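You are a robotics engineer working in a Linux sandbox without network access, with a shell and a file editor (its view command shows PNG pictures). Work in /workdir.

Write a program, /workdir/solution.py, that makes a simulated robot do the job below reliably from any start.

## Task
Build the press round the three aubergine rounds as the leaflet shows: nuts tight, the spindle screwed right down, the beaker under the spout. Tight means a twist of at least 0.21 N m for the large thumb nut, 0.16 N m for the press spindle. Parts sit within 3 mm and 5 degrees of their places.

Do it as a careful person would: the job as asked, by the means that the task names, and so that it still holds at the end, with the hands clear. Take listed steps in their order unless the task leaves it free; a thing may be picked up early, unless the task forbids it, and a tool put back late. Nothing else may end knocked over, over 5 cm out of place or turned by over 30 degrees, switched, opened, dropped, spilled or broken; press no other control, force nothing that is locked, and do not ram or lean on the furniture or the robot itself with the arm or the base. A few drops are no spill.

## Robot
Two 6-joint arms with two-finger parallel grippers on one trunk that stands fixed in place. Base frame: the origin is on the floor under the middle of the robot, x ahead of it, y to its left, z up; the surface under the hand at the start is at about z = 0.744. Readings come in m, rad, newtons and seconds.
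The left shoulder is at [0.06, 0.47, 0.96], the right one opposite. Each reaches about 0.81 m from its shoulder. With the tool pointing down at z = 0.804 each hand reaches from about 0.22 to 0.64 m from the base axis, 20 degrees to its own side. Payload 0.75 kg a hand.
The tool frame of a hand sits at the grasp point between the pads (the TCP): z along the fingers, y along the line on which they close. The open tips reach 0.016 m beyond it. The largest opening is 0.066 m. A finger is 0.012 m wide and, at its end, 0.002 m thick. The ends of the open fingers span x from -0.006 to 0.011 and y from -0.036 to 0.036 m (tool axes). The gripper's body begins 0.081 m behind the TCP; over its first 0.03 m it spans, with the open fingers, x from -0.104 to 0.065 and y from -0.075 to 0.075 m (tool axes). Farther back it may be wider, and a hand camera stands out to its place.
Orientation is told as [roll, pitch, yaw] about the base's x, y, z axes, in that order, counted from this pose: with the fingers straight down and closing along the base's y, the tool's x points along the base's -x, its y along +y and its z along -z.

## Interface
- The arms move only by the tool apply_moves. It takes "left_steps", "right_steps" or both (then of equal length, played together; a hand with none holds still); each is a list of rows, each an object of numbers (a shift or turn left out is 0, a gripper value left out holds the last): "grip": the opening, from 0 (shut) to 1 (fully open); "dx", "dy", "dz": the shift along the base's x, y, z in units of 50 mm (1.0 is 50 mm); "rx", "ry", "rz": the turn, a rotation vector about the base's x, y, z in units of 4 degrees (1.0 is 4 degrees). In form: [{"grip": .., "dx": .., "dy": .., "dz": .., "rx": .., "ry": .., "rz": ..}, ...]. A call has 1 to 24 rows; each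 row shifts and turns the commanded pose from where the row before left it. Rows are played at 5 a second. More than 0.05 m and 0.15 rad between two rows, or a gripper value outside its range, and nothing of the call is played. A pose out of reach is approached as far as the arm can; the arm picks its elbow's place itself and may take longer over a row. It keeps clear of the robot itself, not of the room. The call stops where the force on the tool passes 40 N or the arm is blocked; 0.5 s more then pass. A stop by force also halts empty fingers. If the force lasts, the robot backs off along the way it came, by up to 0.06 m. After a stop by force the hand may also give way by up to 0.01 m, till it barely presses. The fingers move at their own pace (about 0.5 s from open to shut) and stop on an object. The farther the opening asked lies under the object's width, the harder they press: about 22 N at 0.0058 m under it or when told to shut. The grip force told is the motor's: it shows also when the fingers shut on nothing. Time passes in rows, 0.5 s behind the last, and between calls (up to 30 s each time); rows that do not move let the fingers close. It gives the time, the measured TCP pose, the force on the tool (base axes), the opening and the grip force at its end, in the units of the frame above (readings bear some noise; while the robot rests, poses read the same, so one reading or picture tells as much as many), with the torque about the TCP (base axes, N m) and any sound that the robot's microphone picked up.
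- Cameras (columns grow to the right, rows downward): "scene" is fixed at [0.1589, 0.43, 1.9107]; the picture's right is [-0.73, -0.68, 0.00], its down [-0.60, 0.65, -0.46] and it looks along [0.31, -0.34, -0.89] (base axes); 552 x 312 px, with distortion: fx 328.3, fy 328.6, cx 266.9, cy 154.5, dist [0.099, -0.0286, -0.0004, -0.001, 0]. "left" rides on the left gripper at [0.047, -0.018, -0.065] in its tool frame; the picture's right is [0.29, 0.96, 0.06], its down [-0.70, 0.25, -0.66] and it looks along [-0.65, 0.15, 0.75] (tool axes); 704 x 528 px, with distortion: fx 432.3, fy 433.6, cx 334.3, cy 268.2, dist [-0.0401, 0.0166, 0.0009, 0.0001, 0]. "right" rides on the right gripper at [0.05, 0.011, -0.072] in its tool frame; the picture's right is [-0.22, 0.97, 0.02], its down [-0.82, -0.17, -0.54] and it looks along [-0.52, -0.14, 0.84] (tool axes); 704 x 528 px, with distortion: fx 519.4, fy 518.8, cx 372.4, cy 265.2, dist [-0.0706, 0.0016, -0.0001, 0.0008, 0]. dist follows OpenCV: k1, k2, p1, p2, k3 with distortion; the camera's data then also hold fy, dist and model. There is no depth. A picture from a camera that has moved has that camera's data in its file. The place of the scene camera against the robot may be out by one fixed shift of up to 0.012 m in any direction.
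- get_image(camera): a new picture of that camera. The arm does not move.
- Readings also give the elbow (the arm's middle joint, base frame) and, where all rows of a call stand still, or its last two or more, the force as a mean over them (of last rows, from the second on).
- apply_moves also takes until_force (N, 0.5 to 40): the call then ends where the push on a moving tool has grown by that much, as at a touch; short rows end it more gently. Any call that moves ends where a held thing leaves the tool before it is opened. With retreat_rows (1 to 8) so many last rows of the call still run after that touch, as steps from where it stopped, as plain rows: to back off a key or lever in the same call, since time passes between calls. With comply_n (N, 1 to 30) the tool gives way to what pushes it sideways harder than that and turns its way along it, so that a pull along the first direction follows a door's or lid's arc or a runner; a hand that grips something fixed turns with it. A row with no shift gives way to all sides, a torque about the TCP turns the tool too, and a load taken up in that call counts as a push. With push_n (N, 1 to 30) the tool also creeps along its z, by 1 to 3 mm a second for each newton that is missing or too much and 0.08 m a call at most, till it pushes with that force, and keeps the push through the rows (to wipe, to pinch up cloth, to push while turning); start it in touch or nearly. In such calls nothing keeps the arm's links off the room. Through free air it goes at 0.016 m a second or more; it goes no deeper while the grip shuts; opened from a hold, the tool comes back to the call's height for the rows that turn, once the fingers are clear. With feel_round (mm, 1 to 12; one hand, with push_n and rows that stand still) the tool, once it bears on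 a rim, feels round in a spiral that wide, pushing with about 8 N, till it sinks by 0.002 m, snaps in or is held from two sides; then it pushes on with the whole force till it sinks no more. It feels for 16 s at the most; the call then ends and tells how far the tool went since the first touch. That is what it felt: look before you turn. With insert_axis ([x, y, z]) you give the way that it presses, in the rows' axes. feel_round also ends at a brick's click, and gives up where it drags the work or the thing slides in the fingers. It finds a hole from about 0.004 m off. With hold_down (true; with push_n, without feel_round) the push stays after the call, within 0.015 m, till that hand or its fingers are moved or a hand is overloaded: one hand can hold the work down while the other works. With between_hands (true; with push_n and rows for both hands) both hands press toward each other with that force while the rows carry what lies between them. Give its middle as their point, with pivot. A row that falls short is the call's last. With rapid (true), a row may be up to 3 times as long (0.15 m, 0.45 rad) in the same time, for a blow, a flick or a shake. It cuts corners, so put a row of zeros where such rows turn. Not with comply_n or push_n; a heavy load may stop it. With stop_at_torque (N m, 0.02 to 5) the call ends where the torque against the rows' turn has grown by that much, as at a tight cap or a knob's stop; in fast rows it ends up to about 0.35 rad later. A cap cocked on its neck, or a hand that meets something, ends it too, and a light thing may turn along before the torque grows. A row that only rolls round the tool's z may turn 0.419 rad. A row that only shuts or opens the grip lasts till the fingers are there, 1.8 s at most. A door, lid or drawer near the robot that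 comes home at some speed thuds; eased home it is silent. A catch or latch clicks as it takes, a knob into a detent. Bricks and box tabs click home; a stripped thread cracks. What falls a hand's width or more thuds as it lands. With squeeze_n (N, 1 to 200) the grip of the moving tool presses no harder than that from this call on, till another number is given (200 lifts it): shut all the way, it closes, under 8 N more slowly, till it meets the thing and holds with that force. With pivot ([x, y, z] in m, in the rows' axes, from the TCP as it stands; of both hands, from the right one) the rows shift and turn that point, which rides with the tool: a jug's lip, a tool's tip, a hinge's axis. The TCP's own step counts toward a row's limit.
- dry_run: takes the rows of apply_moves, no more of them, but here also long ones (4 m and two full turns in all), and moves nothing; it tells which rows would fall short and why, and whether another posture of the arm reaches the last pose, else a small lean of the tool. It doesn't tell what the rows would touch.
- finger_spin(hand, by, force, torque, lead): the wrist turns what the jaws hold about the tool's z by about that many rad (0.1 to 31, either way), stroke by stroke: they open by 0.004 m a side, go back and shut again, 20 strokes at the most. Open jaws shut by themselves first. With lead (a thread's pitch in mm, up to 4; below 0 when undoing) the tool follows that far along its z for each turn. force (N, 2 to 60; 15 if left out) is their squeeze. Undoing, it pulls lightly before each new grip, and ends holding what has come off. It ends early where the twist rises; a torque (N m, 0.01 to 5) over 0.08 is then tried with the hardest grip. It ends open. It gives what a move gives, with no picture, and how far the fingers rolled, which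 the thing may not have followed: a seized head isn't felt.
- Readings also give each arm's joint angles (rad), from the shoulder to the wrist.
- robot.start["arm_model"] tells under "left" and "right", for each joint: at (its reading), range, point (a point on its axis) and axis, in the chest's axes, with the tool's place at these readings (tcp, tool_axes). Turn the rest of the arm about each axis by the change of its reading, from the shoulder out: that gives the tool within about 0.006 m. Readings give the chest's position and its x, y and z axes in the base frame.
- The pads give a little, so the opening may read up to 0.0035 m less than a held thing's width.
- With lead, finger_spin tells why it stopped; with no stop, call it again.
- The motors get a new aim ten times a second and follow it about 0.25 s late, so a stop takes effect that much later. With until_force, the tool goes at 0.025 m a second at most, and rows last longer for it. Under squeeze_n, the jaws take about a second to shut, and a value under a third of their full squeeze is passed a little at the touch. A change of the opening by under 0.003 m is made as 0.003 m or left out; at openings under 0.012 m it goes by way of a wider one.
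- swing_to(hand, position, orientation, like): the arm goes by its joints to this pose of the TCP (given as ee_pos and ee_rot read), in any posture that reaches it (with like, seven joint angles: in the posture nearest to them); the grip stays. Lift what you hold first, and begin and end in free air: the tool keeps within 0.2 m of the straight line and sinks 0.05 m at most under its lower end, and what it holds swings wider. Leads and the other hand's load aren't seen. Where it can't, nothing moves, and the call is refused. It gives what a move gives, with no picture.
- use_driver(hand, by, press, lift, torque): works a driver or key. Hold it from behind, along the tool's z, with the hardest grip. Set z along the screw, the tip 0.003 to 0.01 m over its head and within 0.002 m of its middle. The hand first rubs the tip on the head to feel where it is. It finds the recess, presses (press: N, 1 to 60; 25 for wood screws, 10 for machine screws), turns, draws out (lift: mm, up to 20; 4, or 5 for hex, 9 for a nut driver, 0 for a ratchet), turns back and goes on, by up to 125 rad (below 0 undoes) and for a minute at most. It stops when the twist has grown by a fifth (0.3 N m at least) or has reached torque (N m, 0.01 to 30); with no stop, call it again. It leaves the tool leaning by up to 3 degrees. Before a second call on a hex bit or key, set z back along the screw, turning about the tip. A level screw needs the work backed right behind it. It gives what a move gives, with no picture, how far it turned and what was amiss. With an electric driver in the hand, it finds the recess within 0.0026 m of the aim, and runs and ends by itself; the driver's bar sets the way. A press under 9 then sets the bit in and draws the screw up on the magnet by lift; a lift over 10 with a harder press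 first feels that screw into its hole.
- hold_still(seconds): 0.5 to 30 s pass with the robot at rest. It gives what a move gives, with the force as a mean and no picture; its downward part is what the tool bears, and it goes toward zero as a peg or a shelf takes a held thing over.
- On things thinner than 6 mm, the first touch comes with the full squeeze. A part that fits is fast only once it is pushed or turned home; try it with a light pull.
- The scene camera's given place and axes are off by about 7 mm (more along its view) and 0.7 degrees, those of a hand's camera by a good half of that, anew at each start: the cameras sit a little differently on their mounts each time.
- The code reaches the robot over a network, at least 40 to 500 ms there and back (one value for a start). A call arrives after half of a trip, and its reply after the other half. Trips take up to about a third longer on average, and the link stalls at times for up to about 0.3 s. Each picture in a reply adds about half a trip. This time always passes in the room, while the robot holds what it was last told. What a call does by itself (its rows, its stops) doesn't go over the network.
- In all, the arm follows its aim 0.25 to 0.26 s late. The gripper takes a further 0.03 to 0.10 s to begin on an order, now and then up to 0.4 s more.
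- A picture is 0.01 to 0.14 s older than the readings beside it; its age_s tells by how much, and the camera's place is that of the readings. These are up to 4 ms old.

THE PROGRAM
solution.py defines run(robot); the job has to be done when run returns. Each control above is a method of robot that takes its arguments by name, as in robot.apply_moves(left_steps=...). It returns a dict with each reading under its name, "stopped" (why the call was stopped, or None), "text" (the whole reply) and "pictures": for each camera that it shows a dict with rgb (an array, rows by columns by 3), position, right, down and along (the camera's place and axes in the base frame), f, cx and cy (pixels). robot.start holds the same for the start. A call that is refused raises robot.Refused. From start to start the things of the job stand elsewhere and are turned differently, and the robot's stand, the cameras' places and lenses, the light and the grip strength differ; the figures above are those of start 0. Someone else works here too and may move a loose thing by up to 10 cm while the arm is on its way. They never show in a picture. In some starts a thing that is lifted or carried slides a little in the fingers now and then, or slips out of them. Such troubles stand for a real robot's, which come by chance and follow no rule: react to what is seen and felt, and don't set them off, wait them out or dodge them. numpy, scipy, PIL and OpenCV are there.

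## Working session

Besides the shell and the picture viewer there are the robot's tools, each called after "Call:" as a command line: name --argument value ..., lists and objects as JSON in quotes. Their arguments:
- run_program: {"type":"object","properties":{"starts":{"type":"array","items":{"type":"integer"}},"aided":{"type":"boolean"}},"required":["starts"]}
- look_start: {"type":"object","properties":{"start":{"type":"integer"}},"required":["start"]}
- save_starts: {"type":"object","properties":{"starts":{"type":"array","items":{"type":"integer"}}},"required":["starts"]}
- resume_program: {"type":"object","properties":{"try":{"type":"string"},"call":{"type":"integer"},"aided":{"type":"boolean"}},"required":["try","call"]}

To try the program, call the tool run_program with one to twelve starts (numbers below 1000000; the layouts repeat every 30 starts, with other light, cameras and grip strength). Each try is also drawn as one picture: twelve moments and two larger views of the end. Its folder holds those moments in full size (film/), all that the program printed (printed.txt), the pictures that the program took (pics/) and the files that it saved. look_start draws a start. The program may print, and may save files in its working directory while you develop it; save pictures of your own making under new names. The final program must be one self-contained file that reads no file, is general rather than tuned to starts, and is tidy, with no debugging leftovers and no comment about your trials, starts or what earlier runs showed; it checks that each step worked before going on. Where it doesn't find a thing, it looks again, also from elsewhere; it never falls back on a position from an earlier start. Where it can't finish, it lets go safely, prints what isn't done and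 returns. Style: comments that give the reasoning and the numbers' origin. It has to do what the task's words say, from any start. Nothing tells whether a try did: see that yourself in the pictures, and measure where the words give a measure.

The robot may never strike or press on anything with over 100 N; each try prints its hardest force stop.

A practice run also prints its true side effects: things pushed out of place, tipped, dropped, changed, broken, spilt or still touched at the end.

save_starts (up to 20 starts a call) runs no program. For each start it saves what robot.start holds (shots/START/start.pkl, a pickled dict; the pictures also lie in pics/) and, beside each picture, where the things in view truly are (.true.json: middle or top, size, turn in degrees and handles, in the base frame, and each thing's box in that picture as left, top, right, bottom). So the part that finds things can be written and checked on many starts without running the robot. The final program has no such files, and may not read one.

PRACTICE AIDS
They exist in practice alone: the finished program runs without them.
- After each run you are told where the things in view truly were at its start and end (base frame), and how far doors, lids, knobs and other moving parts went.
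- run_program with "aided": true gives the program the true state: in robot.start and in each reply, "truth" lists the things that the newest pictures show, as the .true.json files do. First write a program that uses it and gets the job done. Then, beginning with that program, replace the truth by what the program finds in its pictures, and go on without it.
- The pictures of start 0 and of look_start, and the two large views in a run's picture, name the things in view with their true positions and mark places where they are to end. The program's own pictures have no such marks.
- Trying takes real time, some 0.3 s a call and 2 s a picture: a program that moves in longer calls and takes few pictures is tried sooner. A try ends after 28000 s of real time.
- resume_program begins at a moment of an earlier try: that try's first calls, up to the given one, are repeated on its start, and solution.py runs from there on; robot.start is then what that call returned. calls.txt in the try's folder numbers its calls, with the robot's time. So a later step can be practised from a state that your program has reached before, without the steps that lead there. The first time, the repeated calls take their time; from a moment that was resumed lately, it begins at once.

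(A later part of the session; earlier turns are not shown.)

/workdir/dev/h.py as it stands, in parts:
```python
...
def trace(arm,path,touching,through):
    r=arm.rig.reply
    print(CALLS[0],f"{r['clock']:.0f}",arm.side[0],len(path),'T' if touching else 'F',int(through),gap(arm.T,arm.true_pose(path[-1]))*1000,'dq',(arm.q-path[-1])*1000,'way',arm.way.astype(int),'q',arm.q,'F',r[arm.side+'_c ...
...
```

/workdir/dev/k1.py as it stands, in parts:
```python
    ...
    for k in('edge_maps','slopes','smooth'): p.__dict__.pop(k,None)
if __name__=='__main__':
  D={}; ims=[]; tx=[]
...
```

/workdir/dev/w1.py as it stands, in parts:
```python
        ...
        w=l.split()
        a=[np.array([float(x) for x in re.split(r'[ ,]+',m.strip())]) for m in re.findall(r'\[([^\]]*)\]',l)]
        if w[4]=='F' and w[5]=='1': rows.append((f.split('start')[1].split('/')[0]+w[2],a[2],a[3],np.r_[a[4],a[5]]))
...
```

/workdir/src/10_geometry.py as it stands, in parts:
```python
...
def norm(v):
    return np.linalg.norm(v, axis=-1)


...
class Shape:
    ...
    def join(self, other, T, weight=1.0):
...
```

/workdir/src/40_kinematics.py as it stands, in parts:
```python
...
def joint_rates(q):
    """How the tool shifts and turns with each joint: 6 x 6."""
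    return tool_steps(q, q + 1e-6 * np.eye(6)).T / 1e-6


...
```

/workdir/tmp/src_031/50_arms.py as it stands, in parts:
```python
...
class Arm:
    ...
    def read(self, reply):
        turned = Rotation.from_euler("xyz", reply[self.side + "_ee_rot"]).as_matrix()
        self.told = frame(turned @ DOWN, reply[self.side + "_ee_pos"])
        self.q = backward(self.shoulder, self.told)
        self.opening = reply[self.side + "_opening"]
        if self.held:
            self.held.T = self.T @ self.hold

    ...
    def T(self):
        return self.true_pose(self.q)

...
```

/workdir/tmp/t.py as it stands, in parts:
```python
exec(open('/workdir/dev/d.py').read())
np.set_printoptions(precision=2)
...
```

```bash
cd /workdir && cat > dev/fr.py <<'E'
exec(open('/workdir/dev/d.py').read())
import re
def rows(run):
    out=[]
    for l in open(f'runs/{run}/trace.txt'):
        w=l.split(); A=[np.array(a.replace(',',' ').split(),float) for a in re.findall(r'\[([^\]]*)\]',l)]
        q=A[3]; J=joint_rates(q); out.append(dict(n=int(w[0]),side=w[2],len=int(w[3]),touch=w[4]=='T',ok=w[5]=='1',dq=A[1],way=A[2],q=q,F=A[4],tau=-J.T@np.r_[A[4],A[5]],lever=J[2],op=float(w[-1])))
    return out
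if __name__=='__main__':
  np.set_printoptions(precision=2)
  for s in (4,8,10,12,13,16,18,22,25):
    R=rows(f'034_start{s}')
    for side in 'lr':
        r=[x for x in R if x['side']==side and x['ok'] and not x['touch'] and x['op']>65 and x['len']>6]
        o=[]
        for j in (0,1,2,4):
            A=np.array([[x['way'][j],x['way'][j]*(-x['lever'][j]-{1:.6,2:.35}.get(j,0))*(j in(1,2)),1] for x in r]); y=np.array([x['tau'][j] for x in r]); w=np.ones(len(y))
            for _ in range(6): c=np.linalg.lstsq(A*w[:,None],y*w,rcond=None)[0]; e=y-A@c; w=1/(1+(e/.2)**2)
            o.append(f'j{j} {c[0]:.2f}'+(f' sl{c[1]:.1f} b{c[2]:.2f} sd{e.std():.2f}' if j in(1,2) else ''))
        print(s,side,len(r),' | '.join(o))
  for s,a,b in ((22,337,343),(16,474,480),(25,306,312),(10,870,876)):
    for x in rows(f'034_start{s}'):
        if a<=x['n']<=b: print(s,x['n'],x['len'],int(x['ok']),x['way'][[1,2,4]],x['q'][[1,2,4]],'dq',x['dq'][[1,2,4]].round(),'tau',x['tau'][[1,2,4]],round(norm(x['F'])))
E
python dev/fr.py
```

```text
4 l 76 j0 0.43 | j1 0.81 sl3.3 b-0.28 sd1.48 | j2 3.41 sl-3.0 b-0.23 sd1.56 | j4 0.40
4 r 54 j0 0.24 | j1 0.59 sl2.1 b-0.12 sd1.65 | j2 3.13 sl1.8 b-0.69 sd1.21 | j4 -0.75
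8 l 105 j0 0.24 | j1 0.49 sl2.7 b-0.43 sd1.50 | j2 2.97 sl-1.8 b-1.04 sd1.62 | j4 0.78
8 r 101 j0 0.10 | j1 0.36 sl1.9 b-0.26 sd1.75 | j2 3.44 sl6.0 b-0.81 sd1.70 | j4 -0.34
10 l 92 j0 0.34 | j1 0.48 sl2.3 b-0.40 sd1.33 | j2 2.72 sl-3.2 b-0.44 sd1.66 | j4 -0.45
10 r 101 j0 0.36 | j1 0.10 sl-0.8 b-0.33 sd1.49 | j2 3.15 sl5.1 b-0.63 sd1.33 | j4 -0.73
12 l 113 j0 0.19 | j1 0.32 sl1.5 b-0.13 sd1.71 | j2 3.80 sl4.3 b-1.16 sd1.35 | j4 -0.64
12 r 138 j0 0.18 | j1 0.54 sl2.3 b-0.34 sd1.26 | j2 3.10 sl2.0 b-0.66 sd1.25 | j4 0.29
13 l 109 j0 0.16 | j1 0.24 sl2.1 b-0.30 sd1.58 | j2 3.42 sl1.5 b-0.89 sd1.87 | j4 -1.05
13 r 125 j0 0.32 | j1 -0.17 sl0.3 b-0.19 sd1.33 | j2 3.34 sl5.4 b-0.69 sd1.27 | j4 -0.07
16 l 51 j0 0.19 | j1 1.02 sl4.5 b-0.75 sd1.38 | j2 3.36 sl-3.1 b-0.54 sd1.22 | j4 -0.21
16 r 53 j0 0.22 | j1 0.55 sl3.6 b-0.65 sd1.59 | j2 3.25 sl10.2 b-1.05 sd1.82 | j4 -0.64
18 l 82 j0 0.35 | j1 -0.14 sl0.6 b-0.40 sd1.68 | j2 3.77 sl1.1 b-1.15 sd1.56 | j4 -0.58
18 r 145 j0 0.24 | j1 0.60 sl2.6 b-0.30 sd1.72 | j2 3.36 sl-6.6 b-0.67 sd1.91 | j4 0.55
22 l 38 j0 0.38 | j1 0.84 sl3.8 b-0.70 sd1.53 | j2 3.14 sl5.6 b-0.92 sd2.28 | j4 0.50
22 r 44 j0 0.36 | j1 0.76 sl5.8 b-1.24 sd1.61 | j2 3.32 sl2.3 b-0.53 sd1.81 | j4 -0.63
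25 l 43 j0 0.13 | j1 0.96 sl6.8 b-1.37 sd1.86 | j2 3.85 sl-1.7 b-1.17 sd1.41 | j4 0.16
25 r 34 j0 0.36 | j1 -0.71 sl-0.9 b-0.14 sd1.77 | j2 4.51 sl14.1 b-0.64 sd1.51 | j4 0.20
22 338 5 1 [ 1. -1. -1.] [1.18 0.66 0.66] dq [-5.  1. -5.] tau [ 0.54 -1.63 -1.91] 14
22 339 2 1 [1. 0. 1.] [1.18 0.67 0.66] dq [-4. 10. -9.] tau [2.34 1.12 0.05] 4
22 341 5 1 [-1. -1.  1.] [1.16 0.67 0.7 ] dq [25. -2. -2.] tau [-3.87  1.92  3.38] 32
22 342 64 0 [1. 1. 1.] [1.16 0.67 0.74] dq [ 315. -610. -665.] tau [-1.99 -2.84 -2.05] 12
22 343 64 0 [1. 1. 1.] [1.16 0.65 0.77] dq [ 316. -625. -632.] tau [1.52 2.93 2.2 ] 16
16 474 16 1 [ 1. -1. -1.] [1.12 0.81 0.45] dq [-6.  3. -4.] tau [ 0.41 -2.15 -1.87] 16
16 475 2 1 [ 1. -1.  1.] [1.12 0.8  0.45] dq [ 3. -3.  3.] tau [-0.01 -3.24 -2.38] 23
16 477 5 1 [ 1. -1. -1.] [1.18 0.79 0.42] dq [ 1. -0.  1.] tau [-0.15 -2.89 -2.26] 19
16 479 5 0 [-1.  1.  1.] [1.16 0.81 0.45] dq [34. -0.  1.] tau [-1.67 -3.14 -1.87] 15
16 480 48 0 [ 1. -1. -1.] [1.15 0.81 0.48] dq [ 451. -915. -853.] tau [-1.83 -2.99 -1.68] 13
25 307 5 1 [ 1. -1. -1.] [1.09 0.84 0.51] dq [-5.  5. -2.] tau [-1.27 -4.81 -3.54] 25
25 308 2 1 [ 1. -1.  1.] [1.09 0.84 0.52] dq [-1. -2.  1.] tau [ 0.89 -1.04 -0.98] 11
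25 310 4 1 [-1.  1.  1.] [1.06 0.84 0.56] dq [11. -1. -2.] tau [-2.55  3.38  3.59] 31
25 311 31 0 [-1.  1. -1.] [1.03 0.86 0.62] dq [ 263.  200. -851.] tau [-2.91 -4.42 -2.89] 15
25 312 31 0 [ 1.  1. -1.] [1.03 0.85 0.66] dq [ 259. -574. -529.] tau [-3.97 -6.12 -4.01] 22
10 870 10 1 [ 1.  1. -1.] [1.15 0.55 1.42] dq [-2.  6. -5.] tau [3.17 2.41 1.  ] 8
10 872 5 1 [ 1. -1. -1.] [1.2  0.54 1.39] dq [ 14. -26.  14.] tau [-0.7  -2.6  -3.21] 15
10 874 5 1 [-1.  1.  1.] [1.17 0.56 1.42] dq [19.  8.  2.] tau [-0.84  4.48  6.55] 35
10 875 38 0 [-1.  1. -1.] [1.16 0.52 1.46] dq [ 460. -174.   55.] tau [-4.98 -4.79 -3.09] 18
10 876 59 0 [ 1.  1. -1.] [1.15 0.46 1.49] dq [ 297. -699.  707.] tau [-0.71  0.92  1.81] 11
```

```bash
cd /workdir && wc -l src/*.py solution.py && cat src/40_kinematics.py
```

```text
   225 src/10_geometry.py
   116 src/20_shapes.py
   256 src/30_vision.py
    93 src/35_finding.py
    78 src/40_kinematics.py
   260 src/50_arms.py
   221 src/60_room.py
   146 src/62_kinds.py
   131 src/65_planning.py
   281 src/70_bench.py
   303 src/80_handling.py
   192 src/90_job.py
  2394 solution.py
  4696 total
# ---------------------------------------------------------------- the arms' build (from arm_model)

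UPPER_ARM, FOREARM, HAND, KINK = 0.30586, 0.3, 0.19975, 0.19597
# The joints are kept off their stops, off a straight elbow and off a straight wrist.
LOWEST = np.array([-1.45, -0.7, 0.48, -1.7, 0.25, -2.95])
HIGHEST = np.array([1.45, 1.2, 2.3, 1.7, 2.1, 2.95])
STOPS = np.array([[-3, -1.8, 0.25, -3, -1.8, -3.04], [3, 1.215, 3.1, 3, 2.19, 3.04]])
DOWN = np.diag([-1.0, 1, -1])
WIDEST = 0.066


def about(axis, angles):
    R = np.zeros((*np.shape(angles), 3, 3))
    i, j = (axis + 1) % 3, (axis + 2) % 3
    R[..., axis, axis] = 1
    R[..., i, i] = R[..., j, j] = np.cos(angles)
    R[..., j, i] = np.sin(angles)
    R[..., i, j] = -R[..., j, i]
    return R


def frames(R, p):
    T = np.zeros((*np.broadcast_shapes(R.shape[:-2], np.shape(p)[:-1]), 4, 4))
    T[..., :3, :3], T[..., :3, 3], T[..., 3, 3] = R, p, 1
    return T


def leaned(toward, lean, roll=0.0):
    """Tool axes with the fingers leaning from straight down toward a heading."""
    return about(2, toward) @ about(1, -lean) @ DOWN @ about(2, roll)


def links(shoulder, q):
    """Elbow, wrist and tool axes for the joints (waist, shoulder, elbow, roll, pitch, roll)."""
    waist = about(2, q[..., 0])
    elbow = shoulder + UPPER_ARM * (waist @ about(1, q[..., 1] + KINK - np.pi / 2))[..., 0]
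    forearm = waist @ about(1, q[..., 1] + q[..., 2] - np.pi / 2)
    axes = forearm @ about(0, q[..., 3]) @ about(1, q[..., 4]) @ about(0, q[..., 5]) @ about(1, np.pi / 2)
    return elbow, elbow + FOREARM * forearm[..., 0], axes


def forward(shoulder, q):
    _, wrist, axes = links(shoulder, q)
    return frames(axes, wrist + HAND * axes[..., 2])


def tool_steps(a, b):
    """How the tool shifts and turns from each of the joints a to those of b."""
    A, B = forward(0, a), forward(0, b)
    turns = Rotation.from_matrix(B[..., :3, :3] @ A[..., :3, :3].swapaxes(-1, -2)).as_rotvec()
    return np.c_[(B - A)[:, :3, 3], turns]


def joint_rates(q):
    """How the tool shifts and turns with each joint: 6 x 6."""
    return tool_steps(q, q + 1e-6 * np.eye(6)).T / 1e-6


def row_shares(steps):
    """How much each step takes of what a row may do, 0.05 m and 0.15 rad."""
    return np.maximum(norm(steps[:, :3]) / 0.05, norm(steps[:, 3:]) / 0.15)


def backward(shoulder, T):
    """The joints for tool poses, elbow up and wrist bent down. Out of reach, the arm comes out straight."""
    x, y, z = np.moveaxis(T[..., :3, 3] - HAND * T[..., :3, 2] - shoulder, -1, 0)
    cosine = (x * x + y * y + z * z - UPPER_ARM ** 2 - FOREARM ** 2) / (2 * UPPER_ARM * FOREARM)
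    bend = np.arccos(np.clip(cosine, -1, 1))
    rise = np.arctan2(z, np.hypot(x, y)) + np.arctan2(FOREARM * np.sin(bend), UPPER_ARM + FOREARM * np.cos(bend))
    waist = np.arctan2(y, x)
    W = about(1, rise - bend) @ about(2, -waist) @ T[..., :3, :3] @ about(1, -np.pi / 2)
    return np.stack([waist, np.pi / 2 - KINK - rise, bend + KINK, np.arctan2(W[..., 1, 0], -W[..., 2, 0]),
                     np.arccos(np.clip(W[..., 0, 0], -1, 1)), np.arctan2(W[..., 0, 1], W[..., 0, 2])], -1)


def leeway(q):
    """How far (rad) the joints are from their limits; below 0 the pose can't be held."""
    return np.minimum(q - LOWEST, HIGHEST - q).min(-1)
```

```bash
cd /workdir && cat src/50_arms.py && cat dev/fr.py
```

```text
# ---------------------------------------------------------------- driving the arms

# Friction leaves each joint so far (rad) behind its aim, whichever way it last went; measured in small steps.
SLACK = np.array([2, 17, 7.5, 3, 4.5, 2.7]) / 1000
# Each joint also sags by so much (rad) per m of the hand's lever, and the shoulder's slack grows with that lever.
SAG = np.array([0, 46, 16, 28, 25, 0]) / 1000
# How far an arm may be from its drawing: joint zeros, the shoulder's seat, the camera's seat (m, rad).
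FAULT_SIZES = np.r_[20, 8, 6, 40, 40, 50, [1.5] * 3, [8] * 3, [0.6] * 3, [4] * 3] / 1000
FULL_SQUEEZE = 200


class Mishap(Exception):
    """A step went wrong in a way that another attempt may mend."""


class Lost(Mishap):
    def __init__(self, part):
        super().__init__(f"the {part.kind.name} is not where it was")
        self.part = part


class Arm:
    def __init__(self, rig, side):
        start = rig.robot.start
        self.rig, self.side = rig, side
        self.sign = 1 if side == "left" else -1
        self.shoulder = np.add(start["chest position"], start["arm_model"][side]["point"][1])
        self.faults = np.zeros(18)
        self.held = self.hold = None        # the part in the fingers, and its pose in the tool frame
        self.read(start)
        self.way, self.bias, self.slack = np.zeros(6), np.zeros(6), SLACK.copy()
        self.aim = self.q + self.lag(self.q)
        self.lag_doubt = np.diag(np.r_[[0.002] * 3, [0.005] * 3, 0.2 * SLACK, 0.15 * SLACK] ** 2)
        self.told_mount = inv(self.told) @ Picture(start["pictures"][side]).T
        self.mount = self.told_mount

    def read(self, reply):
        turned = Rotation.from_euler("xyz", reply[self.side + "_ee_rot"]).as_matrix()
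        self.told = frame(turned @ DOWN, reply[self.side + "_ee_pos"])
        self.q = backward(self.shoulder, self.told)
        self.opening = reply[self.side + "_opening"]
        if self.held:
            self.held.T = self.T @ self.hold

    @property
    def other(self):
        return self.rig.arms[self.sign > 0]

    def forearm(self, q):
        elbow, wrist, _ = links(self.shoulder, q + self.faults[:6])
        along = unit(wrist - elbow)
        across = unit(np.cross(UP, along))
        return frames(np.stack([along, across, np.cross(along, across)], -1), elbow)

    def body(self):
        shape = Shape().join(hand_shape(round(self.opening / MM)), self.T, 0)
        return Body(shape.join(forearm_shape(), self.forearm(self.q)), np.eye(4))

    def clouds(self, q):
        """For each posture, points all over the hand, its load and the forearm."""
        load = [put(self.hold, self.held.kind.points)] if self.held else []
        hand = np.concatenate([*hand_points(round(self.opening / MM))[:2], *load])
        return np.concatenate([put(self.true_pose(q), hand), put(self.forearm(q), forearm_points())], 1)

    def true_pose(self, q, faults=None):
        faults = self.faults if faults is None else faults
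        return nudged(shift(*self.shoulder), faults[6:12]) @ forward(0, q + faults[:6])

    def joints(self, T):
        return backward(0, inv(nudged(shift(*self.shoulder), self.faults[6:12])) @ T) - self.faults[:6]

    def camera(self, faults=None):
        """The camera in the tool frame."""
        return nudged(np.eye(4), (self.faults if faults is None else faults)[12:]) @ self.mount

    @property
    def T(self):
        return self.true_pose(self.q)

    def look(self):
        picture = Picture(self.rig.robot.get_image(camera=self.side)["pictures"][self.side])
        self.q = backward(self.shoulder, picture.T @ inv(self.told_mount))
        picture.arm, picture.q, picture.opening = self, self.q, self.opening
        picture.screens = [self.other.body()]
        return self.place_camera(picture)

    def place_camera(self, picture):
        tool = self.true_pose(picture.q)
        picture.T = tool @ self.camera()
        picture.cover(fingers_shape(picture.opening), tool)
        return picture

    def find_mount(self, pictures):
        """The open fingers, dark in every picture, show where the camera truly sits."""
        light = np.percentile([picture.rgb.max(2) for picture in pictures], 75, axis=0)
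        shadow = np.minimum(light, np.percentile(light, 22) + 60)
        data = self.rig.robot.start["pictures"][self.side]
        picture = Picture({**data, "rgb": np.dstack([shadow] * 3), "dist": np.zeros(5)})
        picture.T, picture.grain = self.told_mount, 1.5
        fingers, spread = Body(fingers_shape(WIDEST), np.eye(4)), doubt(4.5, 0.25)
        search([picture], fingers, spread, tries=12000)
        refine([picture], [fingers], {fingers: (np.eye(4), spread)}, reaches=(10, 6, 4, 3, 2))
        picture.T = self.mount = inv(fingers.T) @ self.told_mount
        picture.cover(fingers.shape, np.eye(4))
        self.view = picture         # tells which points of the tool frame the camera sees

    def lag(self, q):
        lever = joint_rates(q)[2]
        return self.bias + SAG * lever + self.way * self.slack * [1, 0.1 - 1.9 * lever[1], 1, 1, 1, 1]

    def aims(self, path):
        """What to ask of the joints so that they follow the path in spite of their friction."""
        # A joint with next to nothing to do is left in the middle of its slack, where nothing stirs it.
        busy = abs(np.array(path) - self.q).max(0) > np.array([0.5, 0.6, 1, 2, 1.5, 2]) / 1000
        out, last, self.way = [], self.q, np.zeros(6)
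        for q in path:
            moves = busy & (abs(q - last) > 0.0004)
            self.way = np.where(moves, np.sign(q - last), self.way)
            last = np.where(moves, q, last)
            out.append(np.clip(q + self.lag(q), *STOPS))
        return out

    def learn_lag(self, travel):
        """A Kalman filter for the commanded pose, the sag and the slack, after a move through free air.

        Each call lands some 0.5 mm off at random, and leaves the commanded pose 0.3 mm further astray.
        """
        to_joints = np.linalg.pinv(joint_rates(self.q))
        travel = min(travel, 1)
        self.lag_doubt += np.diag(np.r_[[0.0003] * 3, [0.0005] * 3, 0.4 * travel * SLACK, 0.15 * travel * SLACK] ** 2)
        seen = np.c_[-to_joints, np.eye(6), np.diag(self.way)]
        scatter = to_joints @ doubt(0.45, 0.14)
        noise = scatter @ scatter.T + np.diag((0.0005 + self.slack * (self.way == 0)) ** 2)
        gain = self.lag_doubt @ seen.T @ np.linalg.inv(seen @ self.lag_doubt @ seen.T + noise)
        change = gain @ (self.aim - self.q - self.lag(self.q))
        self.lag_doubt -= gain @ seen @ self.lag_doubt
        self.aim = self.aim + to_joints @ change[:6]
        self.bias += change[6:12]
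        self.slack = np.clip(self.slack + change[12:], 0.4 * SLACK, 1.8 * SLACK)

    def rows(self, aims):
        rows = []
        for aim in aims:
            for count in itertools.count(int(abs(aim - self.aim).max() / 0.25) + 1):
                q = np.linspace(self.aim, aim, count + 1)
                steps = tool_steps(q[:-1], q[1:])
                if row_shares(steps).max() < 0.99:
                    break
            rows += [dict(zip(("dx", "dy", "dz", "rx", "ry", "rz"), step))
                     for step in (steps / np.repeat([0.05, 4 * DEG], 3)).tolist()]
            self.aim = aim
        return rows

    def reset_aim(self):
        """A row that fell short leaves the commanded pose out of reach; swing_to sets it outright."""
        self.aim = np.clip(self.q, LOWEST, HIGHEST)
        T = forward(self.shoulder, self.aim)
        self.rig.call("swing_to", hand=self.side, position=T[:3, 3].tolist(),
                      orientation=Rotation.from_matrix(T[:3, :3] @ DOWN).as_euler("xyz").tolist(),
                      like=np.insert(self.aim, 2, 0).tolist())

    def line(self, T, step, start=None):
        """Joints along the straight way to T, so far apart."""
        start = self.T if start is None else start
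        whole = gap(T, start)
        count = int(max(norm(whole[:3]), 0.2 * norm(whole[3:])) / step) + 1
        return [self.joints(nudged(start, whole * k / count)) for k in range(1, count + 1)]

    def follow(self, path, **how):
        return self.rig.play({self: path}, **how)

    def go(self, T, step=0.012, **how):
        path = self.line(T, step)
        return self.follow(path + path[-1:], **how)

    def grip(self, width, squeeze=FULL_SQUEEZE):
        self.rig.call("apply_moves", **{self.side + "_steps": [{"grip": min(width / WIDEST, 1)}]}, squeeze_n=squeeze)


class Rig:
    def __init__(self, robot):
        self.robot = robot
        self.arms = self.left, self.right = Arm(self, "left"), Arm(self, "right")

    def call(self, control, **arguments):
        try:
            reply = self.reply = getattr(self.robot, control)(**arguments)
        except self.robot.Refused as refusal:
            raise Mishap(f"{control} was refused: {refusal}") from refusal
        for arm in self.arms:
            arm.read(reply)
        return reply

    def play(self, paths, touching=False, **options):
        """Lead arms along joint paths together. Tells whether they got through without a stop."""
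        before = {arm: arm.q for arm in paths}
        through = self.send({arm: arm.rows(arm.aims(path)) for arm, path in paths.items()}, **options)
        for arm in paths:
            trace(arm, paths[arm], touching, through)
            if through and not touching:
                arm.learn_lag(abs(arm.q - before[arm]).max())
        return through

    def send(self, rows, **options):
        length = max(map(len, rows.values()))
        for first in range(0, length, 24):
            reply = self.call("apply_moves", **options, **{
                arm.side + "_steps": (steps + [{"dx": 0.0}] * (length - len(steps)))[first:first + 24]
                for arm, steps in rows.items()})
            cut_short = reply["stopped"] or "out of reach" in reply["text"]
            for arm in rows if cut_short else ():
                arm.aim = arm.q.copy()
                arm.lag_doubt[:6, :6] += doubt(4, 0.6) ** 2
                if not reply["stopped"]:
                    note("SHORT", [k + str(v) for k, v in reply.items() if "out of reach" in k])
                    arm.reset_aim()
            for arm in rows:
                if arm.held and (arm.opening < 0.6 * MM or "left the tool" in (reply["stopped"] or "")):
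                    part, arm.held = arm.held, None
                    raise Lost(part)
            if cut_short:
                return False
        return True

    def scene(self):
        return Picture(self.robot.get_image(camera="scene")["pictures"]["scene"])


def fit_faults(arms, press, sightings):
    """Set both arms' faults and the press's pose so that all pictures agree. Returns the press's size factor.

    Each sighting is a picture, the press's pose in its camera's frame, and the information on that pose.
    """
    weights = []
    for picture, _, information in sightings:
        # Beside the picture's own noise, an arm's pose is good to 0.4 mm and 0.1 degrees at the camera.
        noise = doubt(0.4, 0.1, lever=press.T[:3, 3] - picture.eye)
        weights.append(np.linalg.inv(np.linalg.cholesky(noise @ noise.T + 6 * np.linalg.inv(information + np.eye(6)))))
    # The press stands level, and that fixes the frame.
    sizes = np.r_[0.03, 0.03, 0.03, 0.0001, 0.0001, 0.2, 0.05, FAULT_SIZES, FAULT_SIZES]

    def misfits(x):
        x, out = x * sizes, []
        for (picture, seen, _), weight in zip(sightings, weights):
            faults = x[7:].reshape(2, -1)[arms.index(picture.arm)]
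            camera = picture.arm.true_pose(picture.q, faults) @ picture.arm.camera(faults)
            out.append(weight @ gap(camera @ frame(seen[:3, :3], seen[:3, 3] * (1 + x[6])), nudged(press.T, x[:6])))
        return np.array(out)

    x = np.zeros(len(sizes))
    for tolerance in (100, 20, 6, 6, 6):
        now = misfits(x)
        trust = 1 / (1 + (norm(now)[:, None] / tolerance) ** 2)
        J = np.array([((misfits(x + 1e-4 * d) - now) * trust).ravel() for d in np.eye(len(x))]).T / 1e-4
        x -= np.linalg.solve(J.T @ J + np.eye(len(x)), J.T @ (now * trust).ravel() + x)
    x *= sizes
    press.T = nudged(press.T, x[:6])
    for arm, faults in zip(arms, x[7:].reshape(2, -1)):
        arm.faults = faults
    return 1 + x[6]
exec(open('/workdir/dev/d.py').read())
import re
def rows(run):
    out=[]
    for l in open(f'runs/{run}/trace.txt'):
        w=l.split(); A=[np.array(a.replace(',',' ').split(),float) for a in re.findall(r'\[([^\]]*)\]',l)]
        q=A[3]; J=joint_rates(q); out.append(dict(n=int(w[0]),side=w[2],len=int(w[3]),touch=w[4]=='T',ok=w[5]=='1',dq=A[1],way=A[2],q=q,F=A[4],tau=-J.T@np.r_[A[4],A[5]],lever=J[2],op=float(w[-1])))
    return out
if __name__=='__main__':
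  np.set_printoptions(precision=2)
  for s in (4,8,10,12,13,16,18,22,25):
    R=rows(f'034_start{s}')
    for side in 'lr':
        r=[x for x in R if x['side']==side and x['ok'] and not x['touch'] and x['op']>65 and x['len']>6]
        o=[]
        for j in (0,1,2,4):
            A=np.array([[x['way'][j],x['way'][j]*(-x['lever'][j]-{1:.6,2:.35}.get(j,0))*(j in(1,2)),1] for x in r]); y=np.array([x['tau'][j] for x in r]); w=np.ones(len(y))
            for _ in range(6): c=np.linalg.lstsq(A*w[:,None],y*w,rcond=None)[0]; e=y-A@c; w=1/(1+(e/.2)**2)
            o.append(f'j{j} {c[0]:.2f}'+(f' sl{c[1]:.1f} b{c[2]:.2f} sd{e.std():.2f}' if j in(1,2) else ''))
        print(s,side,len(r),' | '.join(o))
  for s,a,b in ((22,337,343),(16,474,480),(25,306,312),(10,870,876)):
    for x in rows(f'034_start{s}'):
        if a<=x['n']<=b: print(s,x['n'],x['len'],int(x['ok']),x['way'][[1,2,4]],x['q'][[1,2,4]],'dq',x['dq'][[1,2,4]].round(),'tau',x['tau'][[1,2,4]],round(norm(x['F'])))
```

```bash
cd /workdir && cat src/60_room.py src/65_planning.py
```

```text
# ---------------------------------------------------------------- keeping clear

AROUND = unit(np.array([way for way in itertools.product((-1.0, 0, 1), repeat=3) if any(way)]))


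def skin(solids, step):
    """Points all over the solids, which are given by their corners, about step apart."""
    def between(a, b):
        return np.linspace(a, b, int(norm(b - a).max() / step * 1.5) + 2)

    points = []
    for corners in solids:
        low, high = np.split(corners, 2)
        for rings in (between(low, high), between(low, low.mean(0)), between(high, high.mean(0))):
            points.append(between(rings, np.roll(rings, 1, 1)).reshape(-1, 3))
    points = np.concatenate(solids + points)
    return points[np.unique(np.round(points / step), axis=0, return_index=True)[1]]


@cache
def hand_points(opening_mm):
    """Points in the tool frame: on the fingertips, sparsely on the rest of the hand, and densely on that."""
    solids = hand_shape(opening_mm).corners
    tips, fingers, body = solids[0:6:3], solids[1:3] + solids[4:6], solids[6:]
    return (np.concatenate([*tips, skin(tips, 5 * MM)]), np.r_[skin(fingers, 14 * MM), skin(body, 17 * MM)],
            np.concatenate([skin([solid], 7 * MM) for solid in fingers + body]))


@cache
def forearm_points():
    return skin(forearm_shape().corners, 20 * MM)


class Heights:
    """A map of how high things reach. A pose that clears it can also be come to from straight above."""
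    CELL, CORNER, SIZE = 1.5 * MM, np.array([0.1, -0.7]), (570, 1000)
    MARGINS = (0, 1.5, 3, 6, 12, 21)        # mm

    def __init__(self, bodies, ground):
        self.map = np.full(self.SIZE, ground, np.float32)
        for body in bodies:
            placed = Shape().join(body.shape, body.T, 0)
            for planes, corners in zip(placed.solids, placed.corners):
                self.stamp(planes, corners)

    def cells(self, points):
        index = ((points[..., :2] - self.CORNER) / self.CELL + 0.5).astype(np.int32)
        return tuple(np.clip(index[..., k], 0, self.SIZE[k] - 1) for k in (0, 1))

    def stamp(self, planes, corners):
        patch = tuple(slice(index.min(), index.max() + 1) for index in self.cells(corners))
        xy = np.moveaxis(np.mgrid[patch], 0, -1) * self.CELL + self.CORNER
        up = planes[:, 2] >= 0
        z = (planes[:, 3] + 0.3 * MM - xy @ planes[:, :2].T) / (planes[:, 2] + np.where(up, 1e-6, -1e-6))
        top = z[..., up].min(-1)
        self.map[patch] = np.maximum(self.map[patch], top * (top > z[..., ~up].max(-1)))

    @cached_property
    def grown(self):
        sizes = [2 * round(margin * MM / self.CELL) + 1 for margin in self.MARGINS]
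        return np.dstack([cv2.dilate(self.map, cv2.getStructuringElement(cv2.MORPH_ELLIPSE, (size, size))) + margin * MM
                          for size, margin in zip(sizes, self.MARGINS)])

    def margin(self, clouds):
        """For each cloud of points, the widest margin (mm) that it keeps; -1 where it touches."""
        return np.array([-1, *self.MARGINS])[(self.grown[self.cells(clouds)] < clouds[..., 2:]).all(-2).sum(-1)]

    def clearance(self, poses, points, denser=None):
        """The margin that the points keep at each pose. Where it is tight, the denser points decide."""
        batches = np.array_split(poses, len(poses) * len(points) // 100000 + 1)
        kept = np.concatenate([self.margin(put(T, points)) for T in batches])
        if denser is not None:
            tight = (0 <= kept) & (kept < self.MARGINS[-1])
            kept[tight] = self.clearance(poses[tight], denser)
        return kept


def sweep(a, b, pace):
    """Joints from a to b, a left out, in steps that take that share of a row."""
    q = np.linspace(a, b, 9)
    count = int(max(8 * row_shares(tool_steps(q[:-1], q[1:])).max(), abs(b - a).max() / 0.22) / pace) + 1
    return np.linspace(a, b, count + 1)[1:]


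def eased(before, path):
    """The path with its last step drawn out, so that the arm catches up before it stops or turns a corner."""
    last = [before, *path][-2]
    return [*path[:-1], *(path[-1] + (last - path[-1]) * k for k in (0.3, 0, 0))]


def raised(arm, q, lift):
    """The TCP so much higher: straight up if the joints allow, else tipped outward or drawn in a little."""
    T = shift(z=lift) @ arm.true_pose(q)
    outward, across, _ = about(2, q[0]).T
    tip, draw = (grid.ravel() for grid in np.meshgrid(np.arange(0, 1, 0.06), np.arange(0, 0.3, 0.01)))
    R = Rotation.from_rotvec(np.outer(-tip, across)).as_matrix() @ T[:3, :3]
    options = arm.joints(frames(R, T[:3, 3] - np.outer(draw, outward)))
    return options[(0.15 * tip + draw + 99 * np.maximum(min(leeway(q), 0.2) - leeway(options), 0)).argmin()]


class Room:
    """Where one arm can go with what it holds, among the things and the other arm."""

    def __init__(self, arm, heights):
        self.arm, self.heights = arm, heights
        other = arm.other
        # The robot itself keeps its wrists farther apart than their shapes need.
        self.other = cKDTree(np.r_[other.clouds(other.q[None])[0], links(other.shoulder, other.q)[1] + 0.06 * AROUND])
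        # Both arms are known by scattered points, and may be 20 mm closer than these. If they are that close
        # already, they still have to get apart.
        self.berth = min(20, self.apart(arm.clouds(arm.q[None]))[0] - 9)

    def apart(self, clouds):
        """How many mm each cloud keeps from the other arm, as far as it matters."""
        return self.other.query(clouds[:, ::2], distance_upper_bound=0.042)[0].min(1) / MM

    def margins(self, postures):
        out, dense = [], hand_points(round(self.arm.opening / MM))[2]
        for q in np.array_split(postures, len(postures) // 100 + 1):
            clouds = self.arm.clouds(q)
            kept = self.heights.margin(clouds)
            tight = (0 <= kept) & (kept < Heights.MARGINS[-1])
            kept[tight] = np.minimum(kept[tight], self.heights.clearance(self.arm.true_pose(q[tight]), dense))
            out.append(np.minimum(kept, np.maximum(self.apart(clouds) - self.berth, -1)))
        return np.concatenate(out)

    def escape(self, q, margin):
        """A straight way from q out to where the arm has that margin, which nowhere gets tighter."""
        arm = self.arm
        now = self.margins(q[None])[0]
        if now >= margin:
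            return q[None]
        T, (outward, across, _) = arm.true_pose(q), about(2, q[0]).T
        level = [-outward, across - outward, -across - outward, across, -across, outward]
        ways = [UP, UP - 0.3 * outward, -T[:3, 2], *[unit(way) + UP for way in level], *level]
        # A load that touches something may be threaded on it.
        for way in unit(np.array(ways[:1] if arm.held and now < 0 else ways)):
            path = arm.joints(frames(T[:3, :3], T[:3, 3] + np.outer(np.arange(0, 0.2, 0.005), way)))
            path = path[np.minimum.accumulate(leeway(path)) > min(leeway(q), 0) - 0.02]
            kept = self.margins(path)
            out = (kept >= margin).argmax()
            if out and kept[:out].min() >= min(now, 6) and (way[2] > 0.99 or (kept[8:out] >= 0).all()):
                return path[np.linspace(0, out, out // 4 + 2).astype(int)]

    def connect(self, start, goal, margin):
        """The corners of the shortest clear way between two postures, by way of higher and drawn-in ones."""
        def clear(a, b):
            between = sweep(a, b, margin / 70)
            return all(self.margins(q).min() >= margin for q in (between[::-5], between))

        if clear(start, goal):
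            return [start, goal]
        ends, random = np.array([start, goal]), np.random.default_rng(0)
        higher = [raised(self.arm, q, lift) for q in (*ends, ends.mean(0)) for lift in (0.03, 0.07, 0.13, 0.2, 0.3)]
        drawn_in = [np.r_[q[0], -0.3, 1.75, wrist] for q in ends for wrist in (q[3:], (0, 1.3, q[5]))]
        nodes = np.r_[ends, higher, drawn_in]
        nodes = np.r_[nodes, np.clip(random.choice(nodes, 50) + random.normal(0, 0.3, (50, 6)), LOWEST, HIGHEST)]
        nodes = nodes[self.margins(nodes) >= margin]
        lengths = norm((nodes - nodes[:, None]) * [1, 1, 1, 0.6, 0.6, 0.5]) + 0.2
        checked = set()
        for _ in range(150):
            way, toward = [0], dijkstra(lengths, indices=1, return_predecessors=True)[1]
            while way[-1] > 1 or way == [0]:
                way.append(toward[way[-1]])
            if way[-1] < 0:
                break
            for a, b in zip(way, way[1:]):
                if (a, b) not in checked and not clear(nodes[a], nodes[b]):
                    lengths[a, b] = lengths[b, a] = 0
                    break
                checked.add((a, b))
            else:
                return list(nodes[way])

    def unbend(self, q, goal, margin):
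        """Corners by which to begin drawing in a nearly straight arm.

        If its shoulder rose while its elbow bent, their friction would add up to a reading of 40 N and stop it.
        So the shoulder goes first, and a little too far.
        """
        bend = min(goal[2], 1.05) - q[2]
        if q[2] > 0.85 or bend < 0.15:
            return []
        up = q - [0, 0.5 * bend + 0.05, 0.005, 0, 0, 0]
        bent = np.maximum(up + [0, 0.01, bend, 0, -0.5 * bend * np.cos(q[3]), 0], LOWEST)
        return [up, bent] if self.margins(np.r_[sweep(q, up, 0.2), sweep(up, bent, 0.2)]).min() >= margin else []

    def route(self, goal):
        """A clear path of joints to the goal, if there is one. The less room, the slower."""
        for margin, pace in ((21, 0.88), (12, 0.5), (6, 0.25)):
            out, back = self.escape(self.arm.q, margin), self.escape(goal, margin)
            if out is None or back is None:
                continue
            first = [out[-1], *self.unbend(out[-1], goal, margin)]
            rest = self.connect(first[-1], back[-1], margin)
            if rest:
                path = list(out)
                for a, b in itertools.pairwise(first + rest[1:]):
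                    path += eased(a, sweep(a, b, pace if min(a[2], b[2]) > 0.85 else 0.6 * pace))
                return path[1:] + (eased(back[-1], back[-2::-1]) if len(back) > 1 else [])

    def viewpoints(self, targets, distance):
        """Clear poses from which one of the targets shows just past the fingertips, and the camera's place in each."""
        arm = self.arm
        eye = arm.camera()[:3, 3]
        sight = unit(np.array([0.016, 0, 0.016]) - eye)
        aside, lean, roll, far = (grid.ravel() for grid in np.meshgrid(
            np.arange(-60, 61, 30) * DEG, np.arange(-20, 61, 10) * DEG, np.arange(-160, 161, 40) * DEG,
            distance * np.array([1, 1.2, 1.45, 1.9])))
        targets = np.random.default_rng(0).choice(targets, len(far))
        R = leaned(heading((targets - arm.shoulder).T) + aside, lean, roll)
        poses = frames(R, targets - R @ eye - far[:, None] * (R @ sight))
        poses = np.r_[poses[leeway(arm.joints(poses)) > 0.1], [arm.T]]
        poses = poses[(arm.joints(poses)[:, 2] > 0.75) & (self.margins(arm.joints(poses)) >= 21)]
        # The other hand needs room to go down with its load, and up again.
        for sink in (-0.03, 0.04, 0.08, 0.12) if arm.other.held else ():
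            poses = poses[self.apart(arm.clouds(arm.joints(poses))[:, ::3] + sink * UP) > 30]
        if not len(poses):
            raise Mishap("there is no place to look from")
        return poses, (poses @ np.r_[eye, 1])[:, :3]

# ---------------------------------------------------------------- choosing grips

# What it costs when the fingertips, the rest of the hand or the forearm keep only so many mm from other things.
CRAMP = ((-1, 0, 1.5, 3, 6, 12), (99, 3, 0.8, 0.3, 0, 0), (99, 12, 6, 2.5, 0.8, 0), (99, 30, 20, 10, 4, 0))
HOPELESS = 60
REGRIP = 5
# A part at the edge of reach can be taken at a slant, and then tips into the closing grip; or the fingers can
# come down wide open, astride of something. Each makeshift: its price, degrees of tilt and turn, mm more opening.
MAKESHIFTS = sorted((abs(tilt) / 4 + (tilt / 8) ** 2 + abs(yaw) / 2.5 + wider / 8, tilt, yaw, wider)
                    for tilt in (-24, -16, -8, -4, 0, 4, 8, 16, 24)
                    for yaw in (-36, -24, -12, -8, -4, 0, 4, 8, 12, 24, 36) for wider in (0, 16))


def strain(arm, poses, opening, heights, rise, limit=HOPELESS):
    """What speaks against each tool pose, if the hand also has to reach so much higher; exact up to the limit."""
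    q = arm.joints(poses)
    room = np.minimum(leeway(q), leeway(arm.joints(shift(z=rise) @ poses)))
    lean = np.arccos(np.clip(-poses[..., 2, 2], -1, 1))
    cost = 3 * np.clip(1 - room / 0.25, 0, 1) ** 2 + 0.7 * lean ** 2 + 0.2 * q[..., 3] ** 2 + 0.03 * q[..., 5] ** 2
    # Closing askew, one finger comes first and shoves the part.
    cost += 4 * abs(poses[..., 2, 1]) + 99 * (room < 0) + 99 * (lean > 92 * DEG)
    points = hand_points(opening)
    members = (poses, points[0]), (poses, *points[1:]), (arm.forearm(q), forearm_points())
    for (T, *clouds), prices in zip(members, CRAMP[1:]):
        worth = cost < limit
        cost[worth] += np.interp(heights.clearance(T[worth], *clouds), CRAMP[0], prices)
    return cost


def grip_costs(arm, kind, T, heights, spare, rise, makeshift=MAKESHIFTS[0], limits=HOPELESS):
    """For each of the kind's grasps on a part at T: the least cost, exact up to its limit, and that tool pose."""
    price, tilt, yaw, wider = makeshift
    square = T @ kind.likes @ np.array([grasp.tool for grasp in kind.grasps])[:, None]
    pads, hinges = square[..., :3, :] @ np.r_[PAD, 1], unit(np.cross(square[..., :3, 1], UP))
    R = Rotation.from_rotvec(hinges.reshape(-1, 3) * tilt * DEG).as_matrix().reshape(*hinges.shape, 3)
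    R = about(2, yaw * DEG) @ R @ square[..., :3, :3]
    poses = frames(R, pads - R @ PAD)
    openings = np.array([grasp.opening(spare) for grasp in kind.grasps])
    costs, limits = np.empty(poses.shape[:2]), np.broadcast_to(limits, len(poses))[:, None] - price
    for opening in set(openings):
        these = openings == opening
        costs[these] = strain(arm, poses[these], min(opening + wider, 66), heights, rise, limits[these])
        for k in map(tuple, np.argwhere(these[:, None] & (costs < limits)) if price else ()):
            # The open fingertips have to miss the part, and the nearly shut fingers whatever they are astride of.
            if (kind.shape.holds(put(inv(T) @ poses[k], hand_points(opening)[0])).any()
                    or wider and heights.margin(put(poses[k], hand_points(opening - 5)[2])) < 0):
                costs[k] = 99
    return costs.min(1) + price, poses[np.arange(len(poses)), costs.argmin(1)]


class Leg(NamedTuple):
    """One carry: the arm takes the part by a grasp at a tool pose, and brings it to a spot, or else to its goal."""
    cost: float
    arm: Arm
    grasp: Grasp
    pose: np.ndarray
    opening: float
    spot: np.ndarray


def first_leg(arms, part, goal, rise, heights, spots):
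    """The beginning of the cheapest way to the goal, setting the part down on up to two of the spots."""
    kind = part.kind
    own = np.array([grasp.cost for grasp in kind.grasps])

    def take(makeshifts):
        legs, least = [], HOPELESS + 1
        for makeshift, (k, arm) in itertools.product(makeshifts, enumerate(arms)):
            rest = own + onward[k]
            if len(legs) < 2 or (makeshift[0] + rest.min() + 1 < least and norm(part.middle - arm.shoulder) < 0.8 + kind.radius):
                costs, poses = grip_costs(arm, kind, part.T, heights, 5, 0.025, makeshift, least - rest)
                for T in part.missed:
                    costs += REGRIP * (norm((poses - T)[:, :3, :3]).max(1) < 0.3)
                best = (costs + rest).argmin()
                legs.append(Leg((costs + rest)[best], arm, kind.grasps[best], poses[best],
                                (kind.grasps[best].opening(5) + makeshift[3]) * MM, [*spots, None][via[k, best]]))
                least = min(least, legs[-1].cost)
        return min(legs, key=lambda leg: leg.cost)

    # An unsteady grasp counts again where the part has to be fitted.
    onward = np.array([own if goal is None else own + grip_costs(arm, kind, goal, heights, 2.5, rise)[0] for arm in arms])
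    via = np.full(onward.shape, -1)
    direct = take(MAKESHIFTS[:1])
    if direct.cost < (own + onward).min() + REGRIP:
        return direct
    there = np.array([[grip_costs(arm, kind, T, heights, 5, 0.025)[0] for arm in arms] for T in spots])
    for _ in range(2 if len(spots) else 0):
        through = there + (there + own + onward).min((1, 2), keepdims=True) + REGRIP
        via = np.where(through.min(0) < onward, through.argmin(0), via)
        onward = np.minimum(onward, through.min(0))
    return take(MAKESHIFTS)


def easiest_order(arms, kind, press, bodies):
    """The order in which to fill a kind's places, and what each then costs.

    Staves get in each other's way: the one that is easiest with all others there comes last, and so on.
    """
    own = np.array([grasp.cost for grasp in kind.grasps])
    left, order, costs = [Body(kind.shape, press @ place) for place in kind.places], [], []

    def cost(part):
        heights = Heights([body for body in (*bodies, *left) if body is not part], press[2, 3] - 0.01)
        goal = shift(z=kind.drop) @ part.T
        rise = press[2, 3] + kind.clear - goal[2, 3]
        return min((grip_costs(arm, kind, goal, heights, 2.5, rise)[0] + 2 * own + 99 * kind.too_low).min()
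                   + REGRIP * (arm.side != kind.side) for arm in arms)

    while left:
        least, last = min((cost(left[k]), k) for k in (range(len(left)) if len(kind.places) > 3 else [-1]))
        order.insert(0, inv(press) @ left.pop(last).T)
        costs.insert(0, least)
    return order, costs


def best_stroke(arms, kind, seat, heights):
    """The arm and the tool poses of the best clockwise stroke for turning a part that is down in its seat.

    The press is too far off for an upright hand, so the hand leans, and swings round the thread's axis.
    Strokes are multiples of 45 degrees, so that the fingers meet the flats alike each time.
    """
    point, _, width, _ = kind.pinches[0]
    options = []
    for arm, lean, roll in itertools.product(arms, np.arange(0, 61, 7.5) * DEG, (0, np.pi)):
        R = leaned(np.arange(180, -180, -7.5) * DEG, lean, roll)
        poses = frames(R, put(seat, np.multiply(point, kind.shape.mm)) - R @ PAD)
        cost = strain(arm, poses, round(width) + 10, heights, kind.drop)
        for count in (6, 12, 18, 24):
            worst = np.lib.stride_tricks.sliding_window_view(cost, count + 1).max(1)
            options.append((worst.min() + 20 / count, arm, poses[worst.argmin():][:count + 1]))
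    return min(options, key=lambda option: option[0])
```

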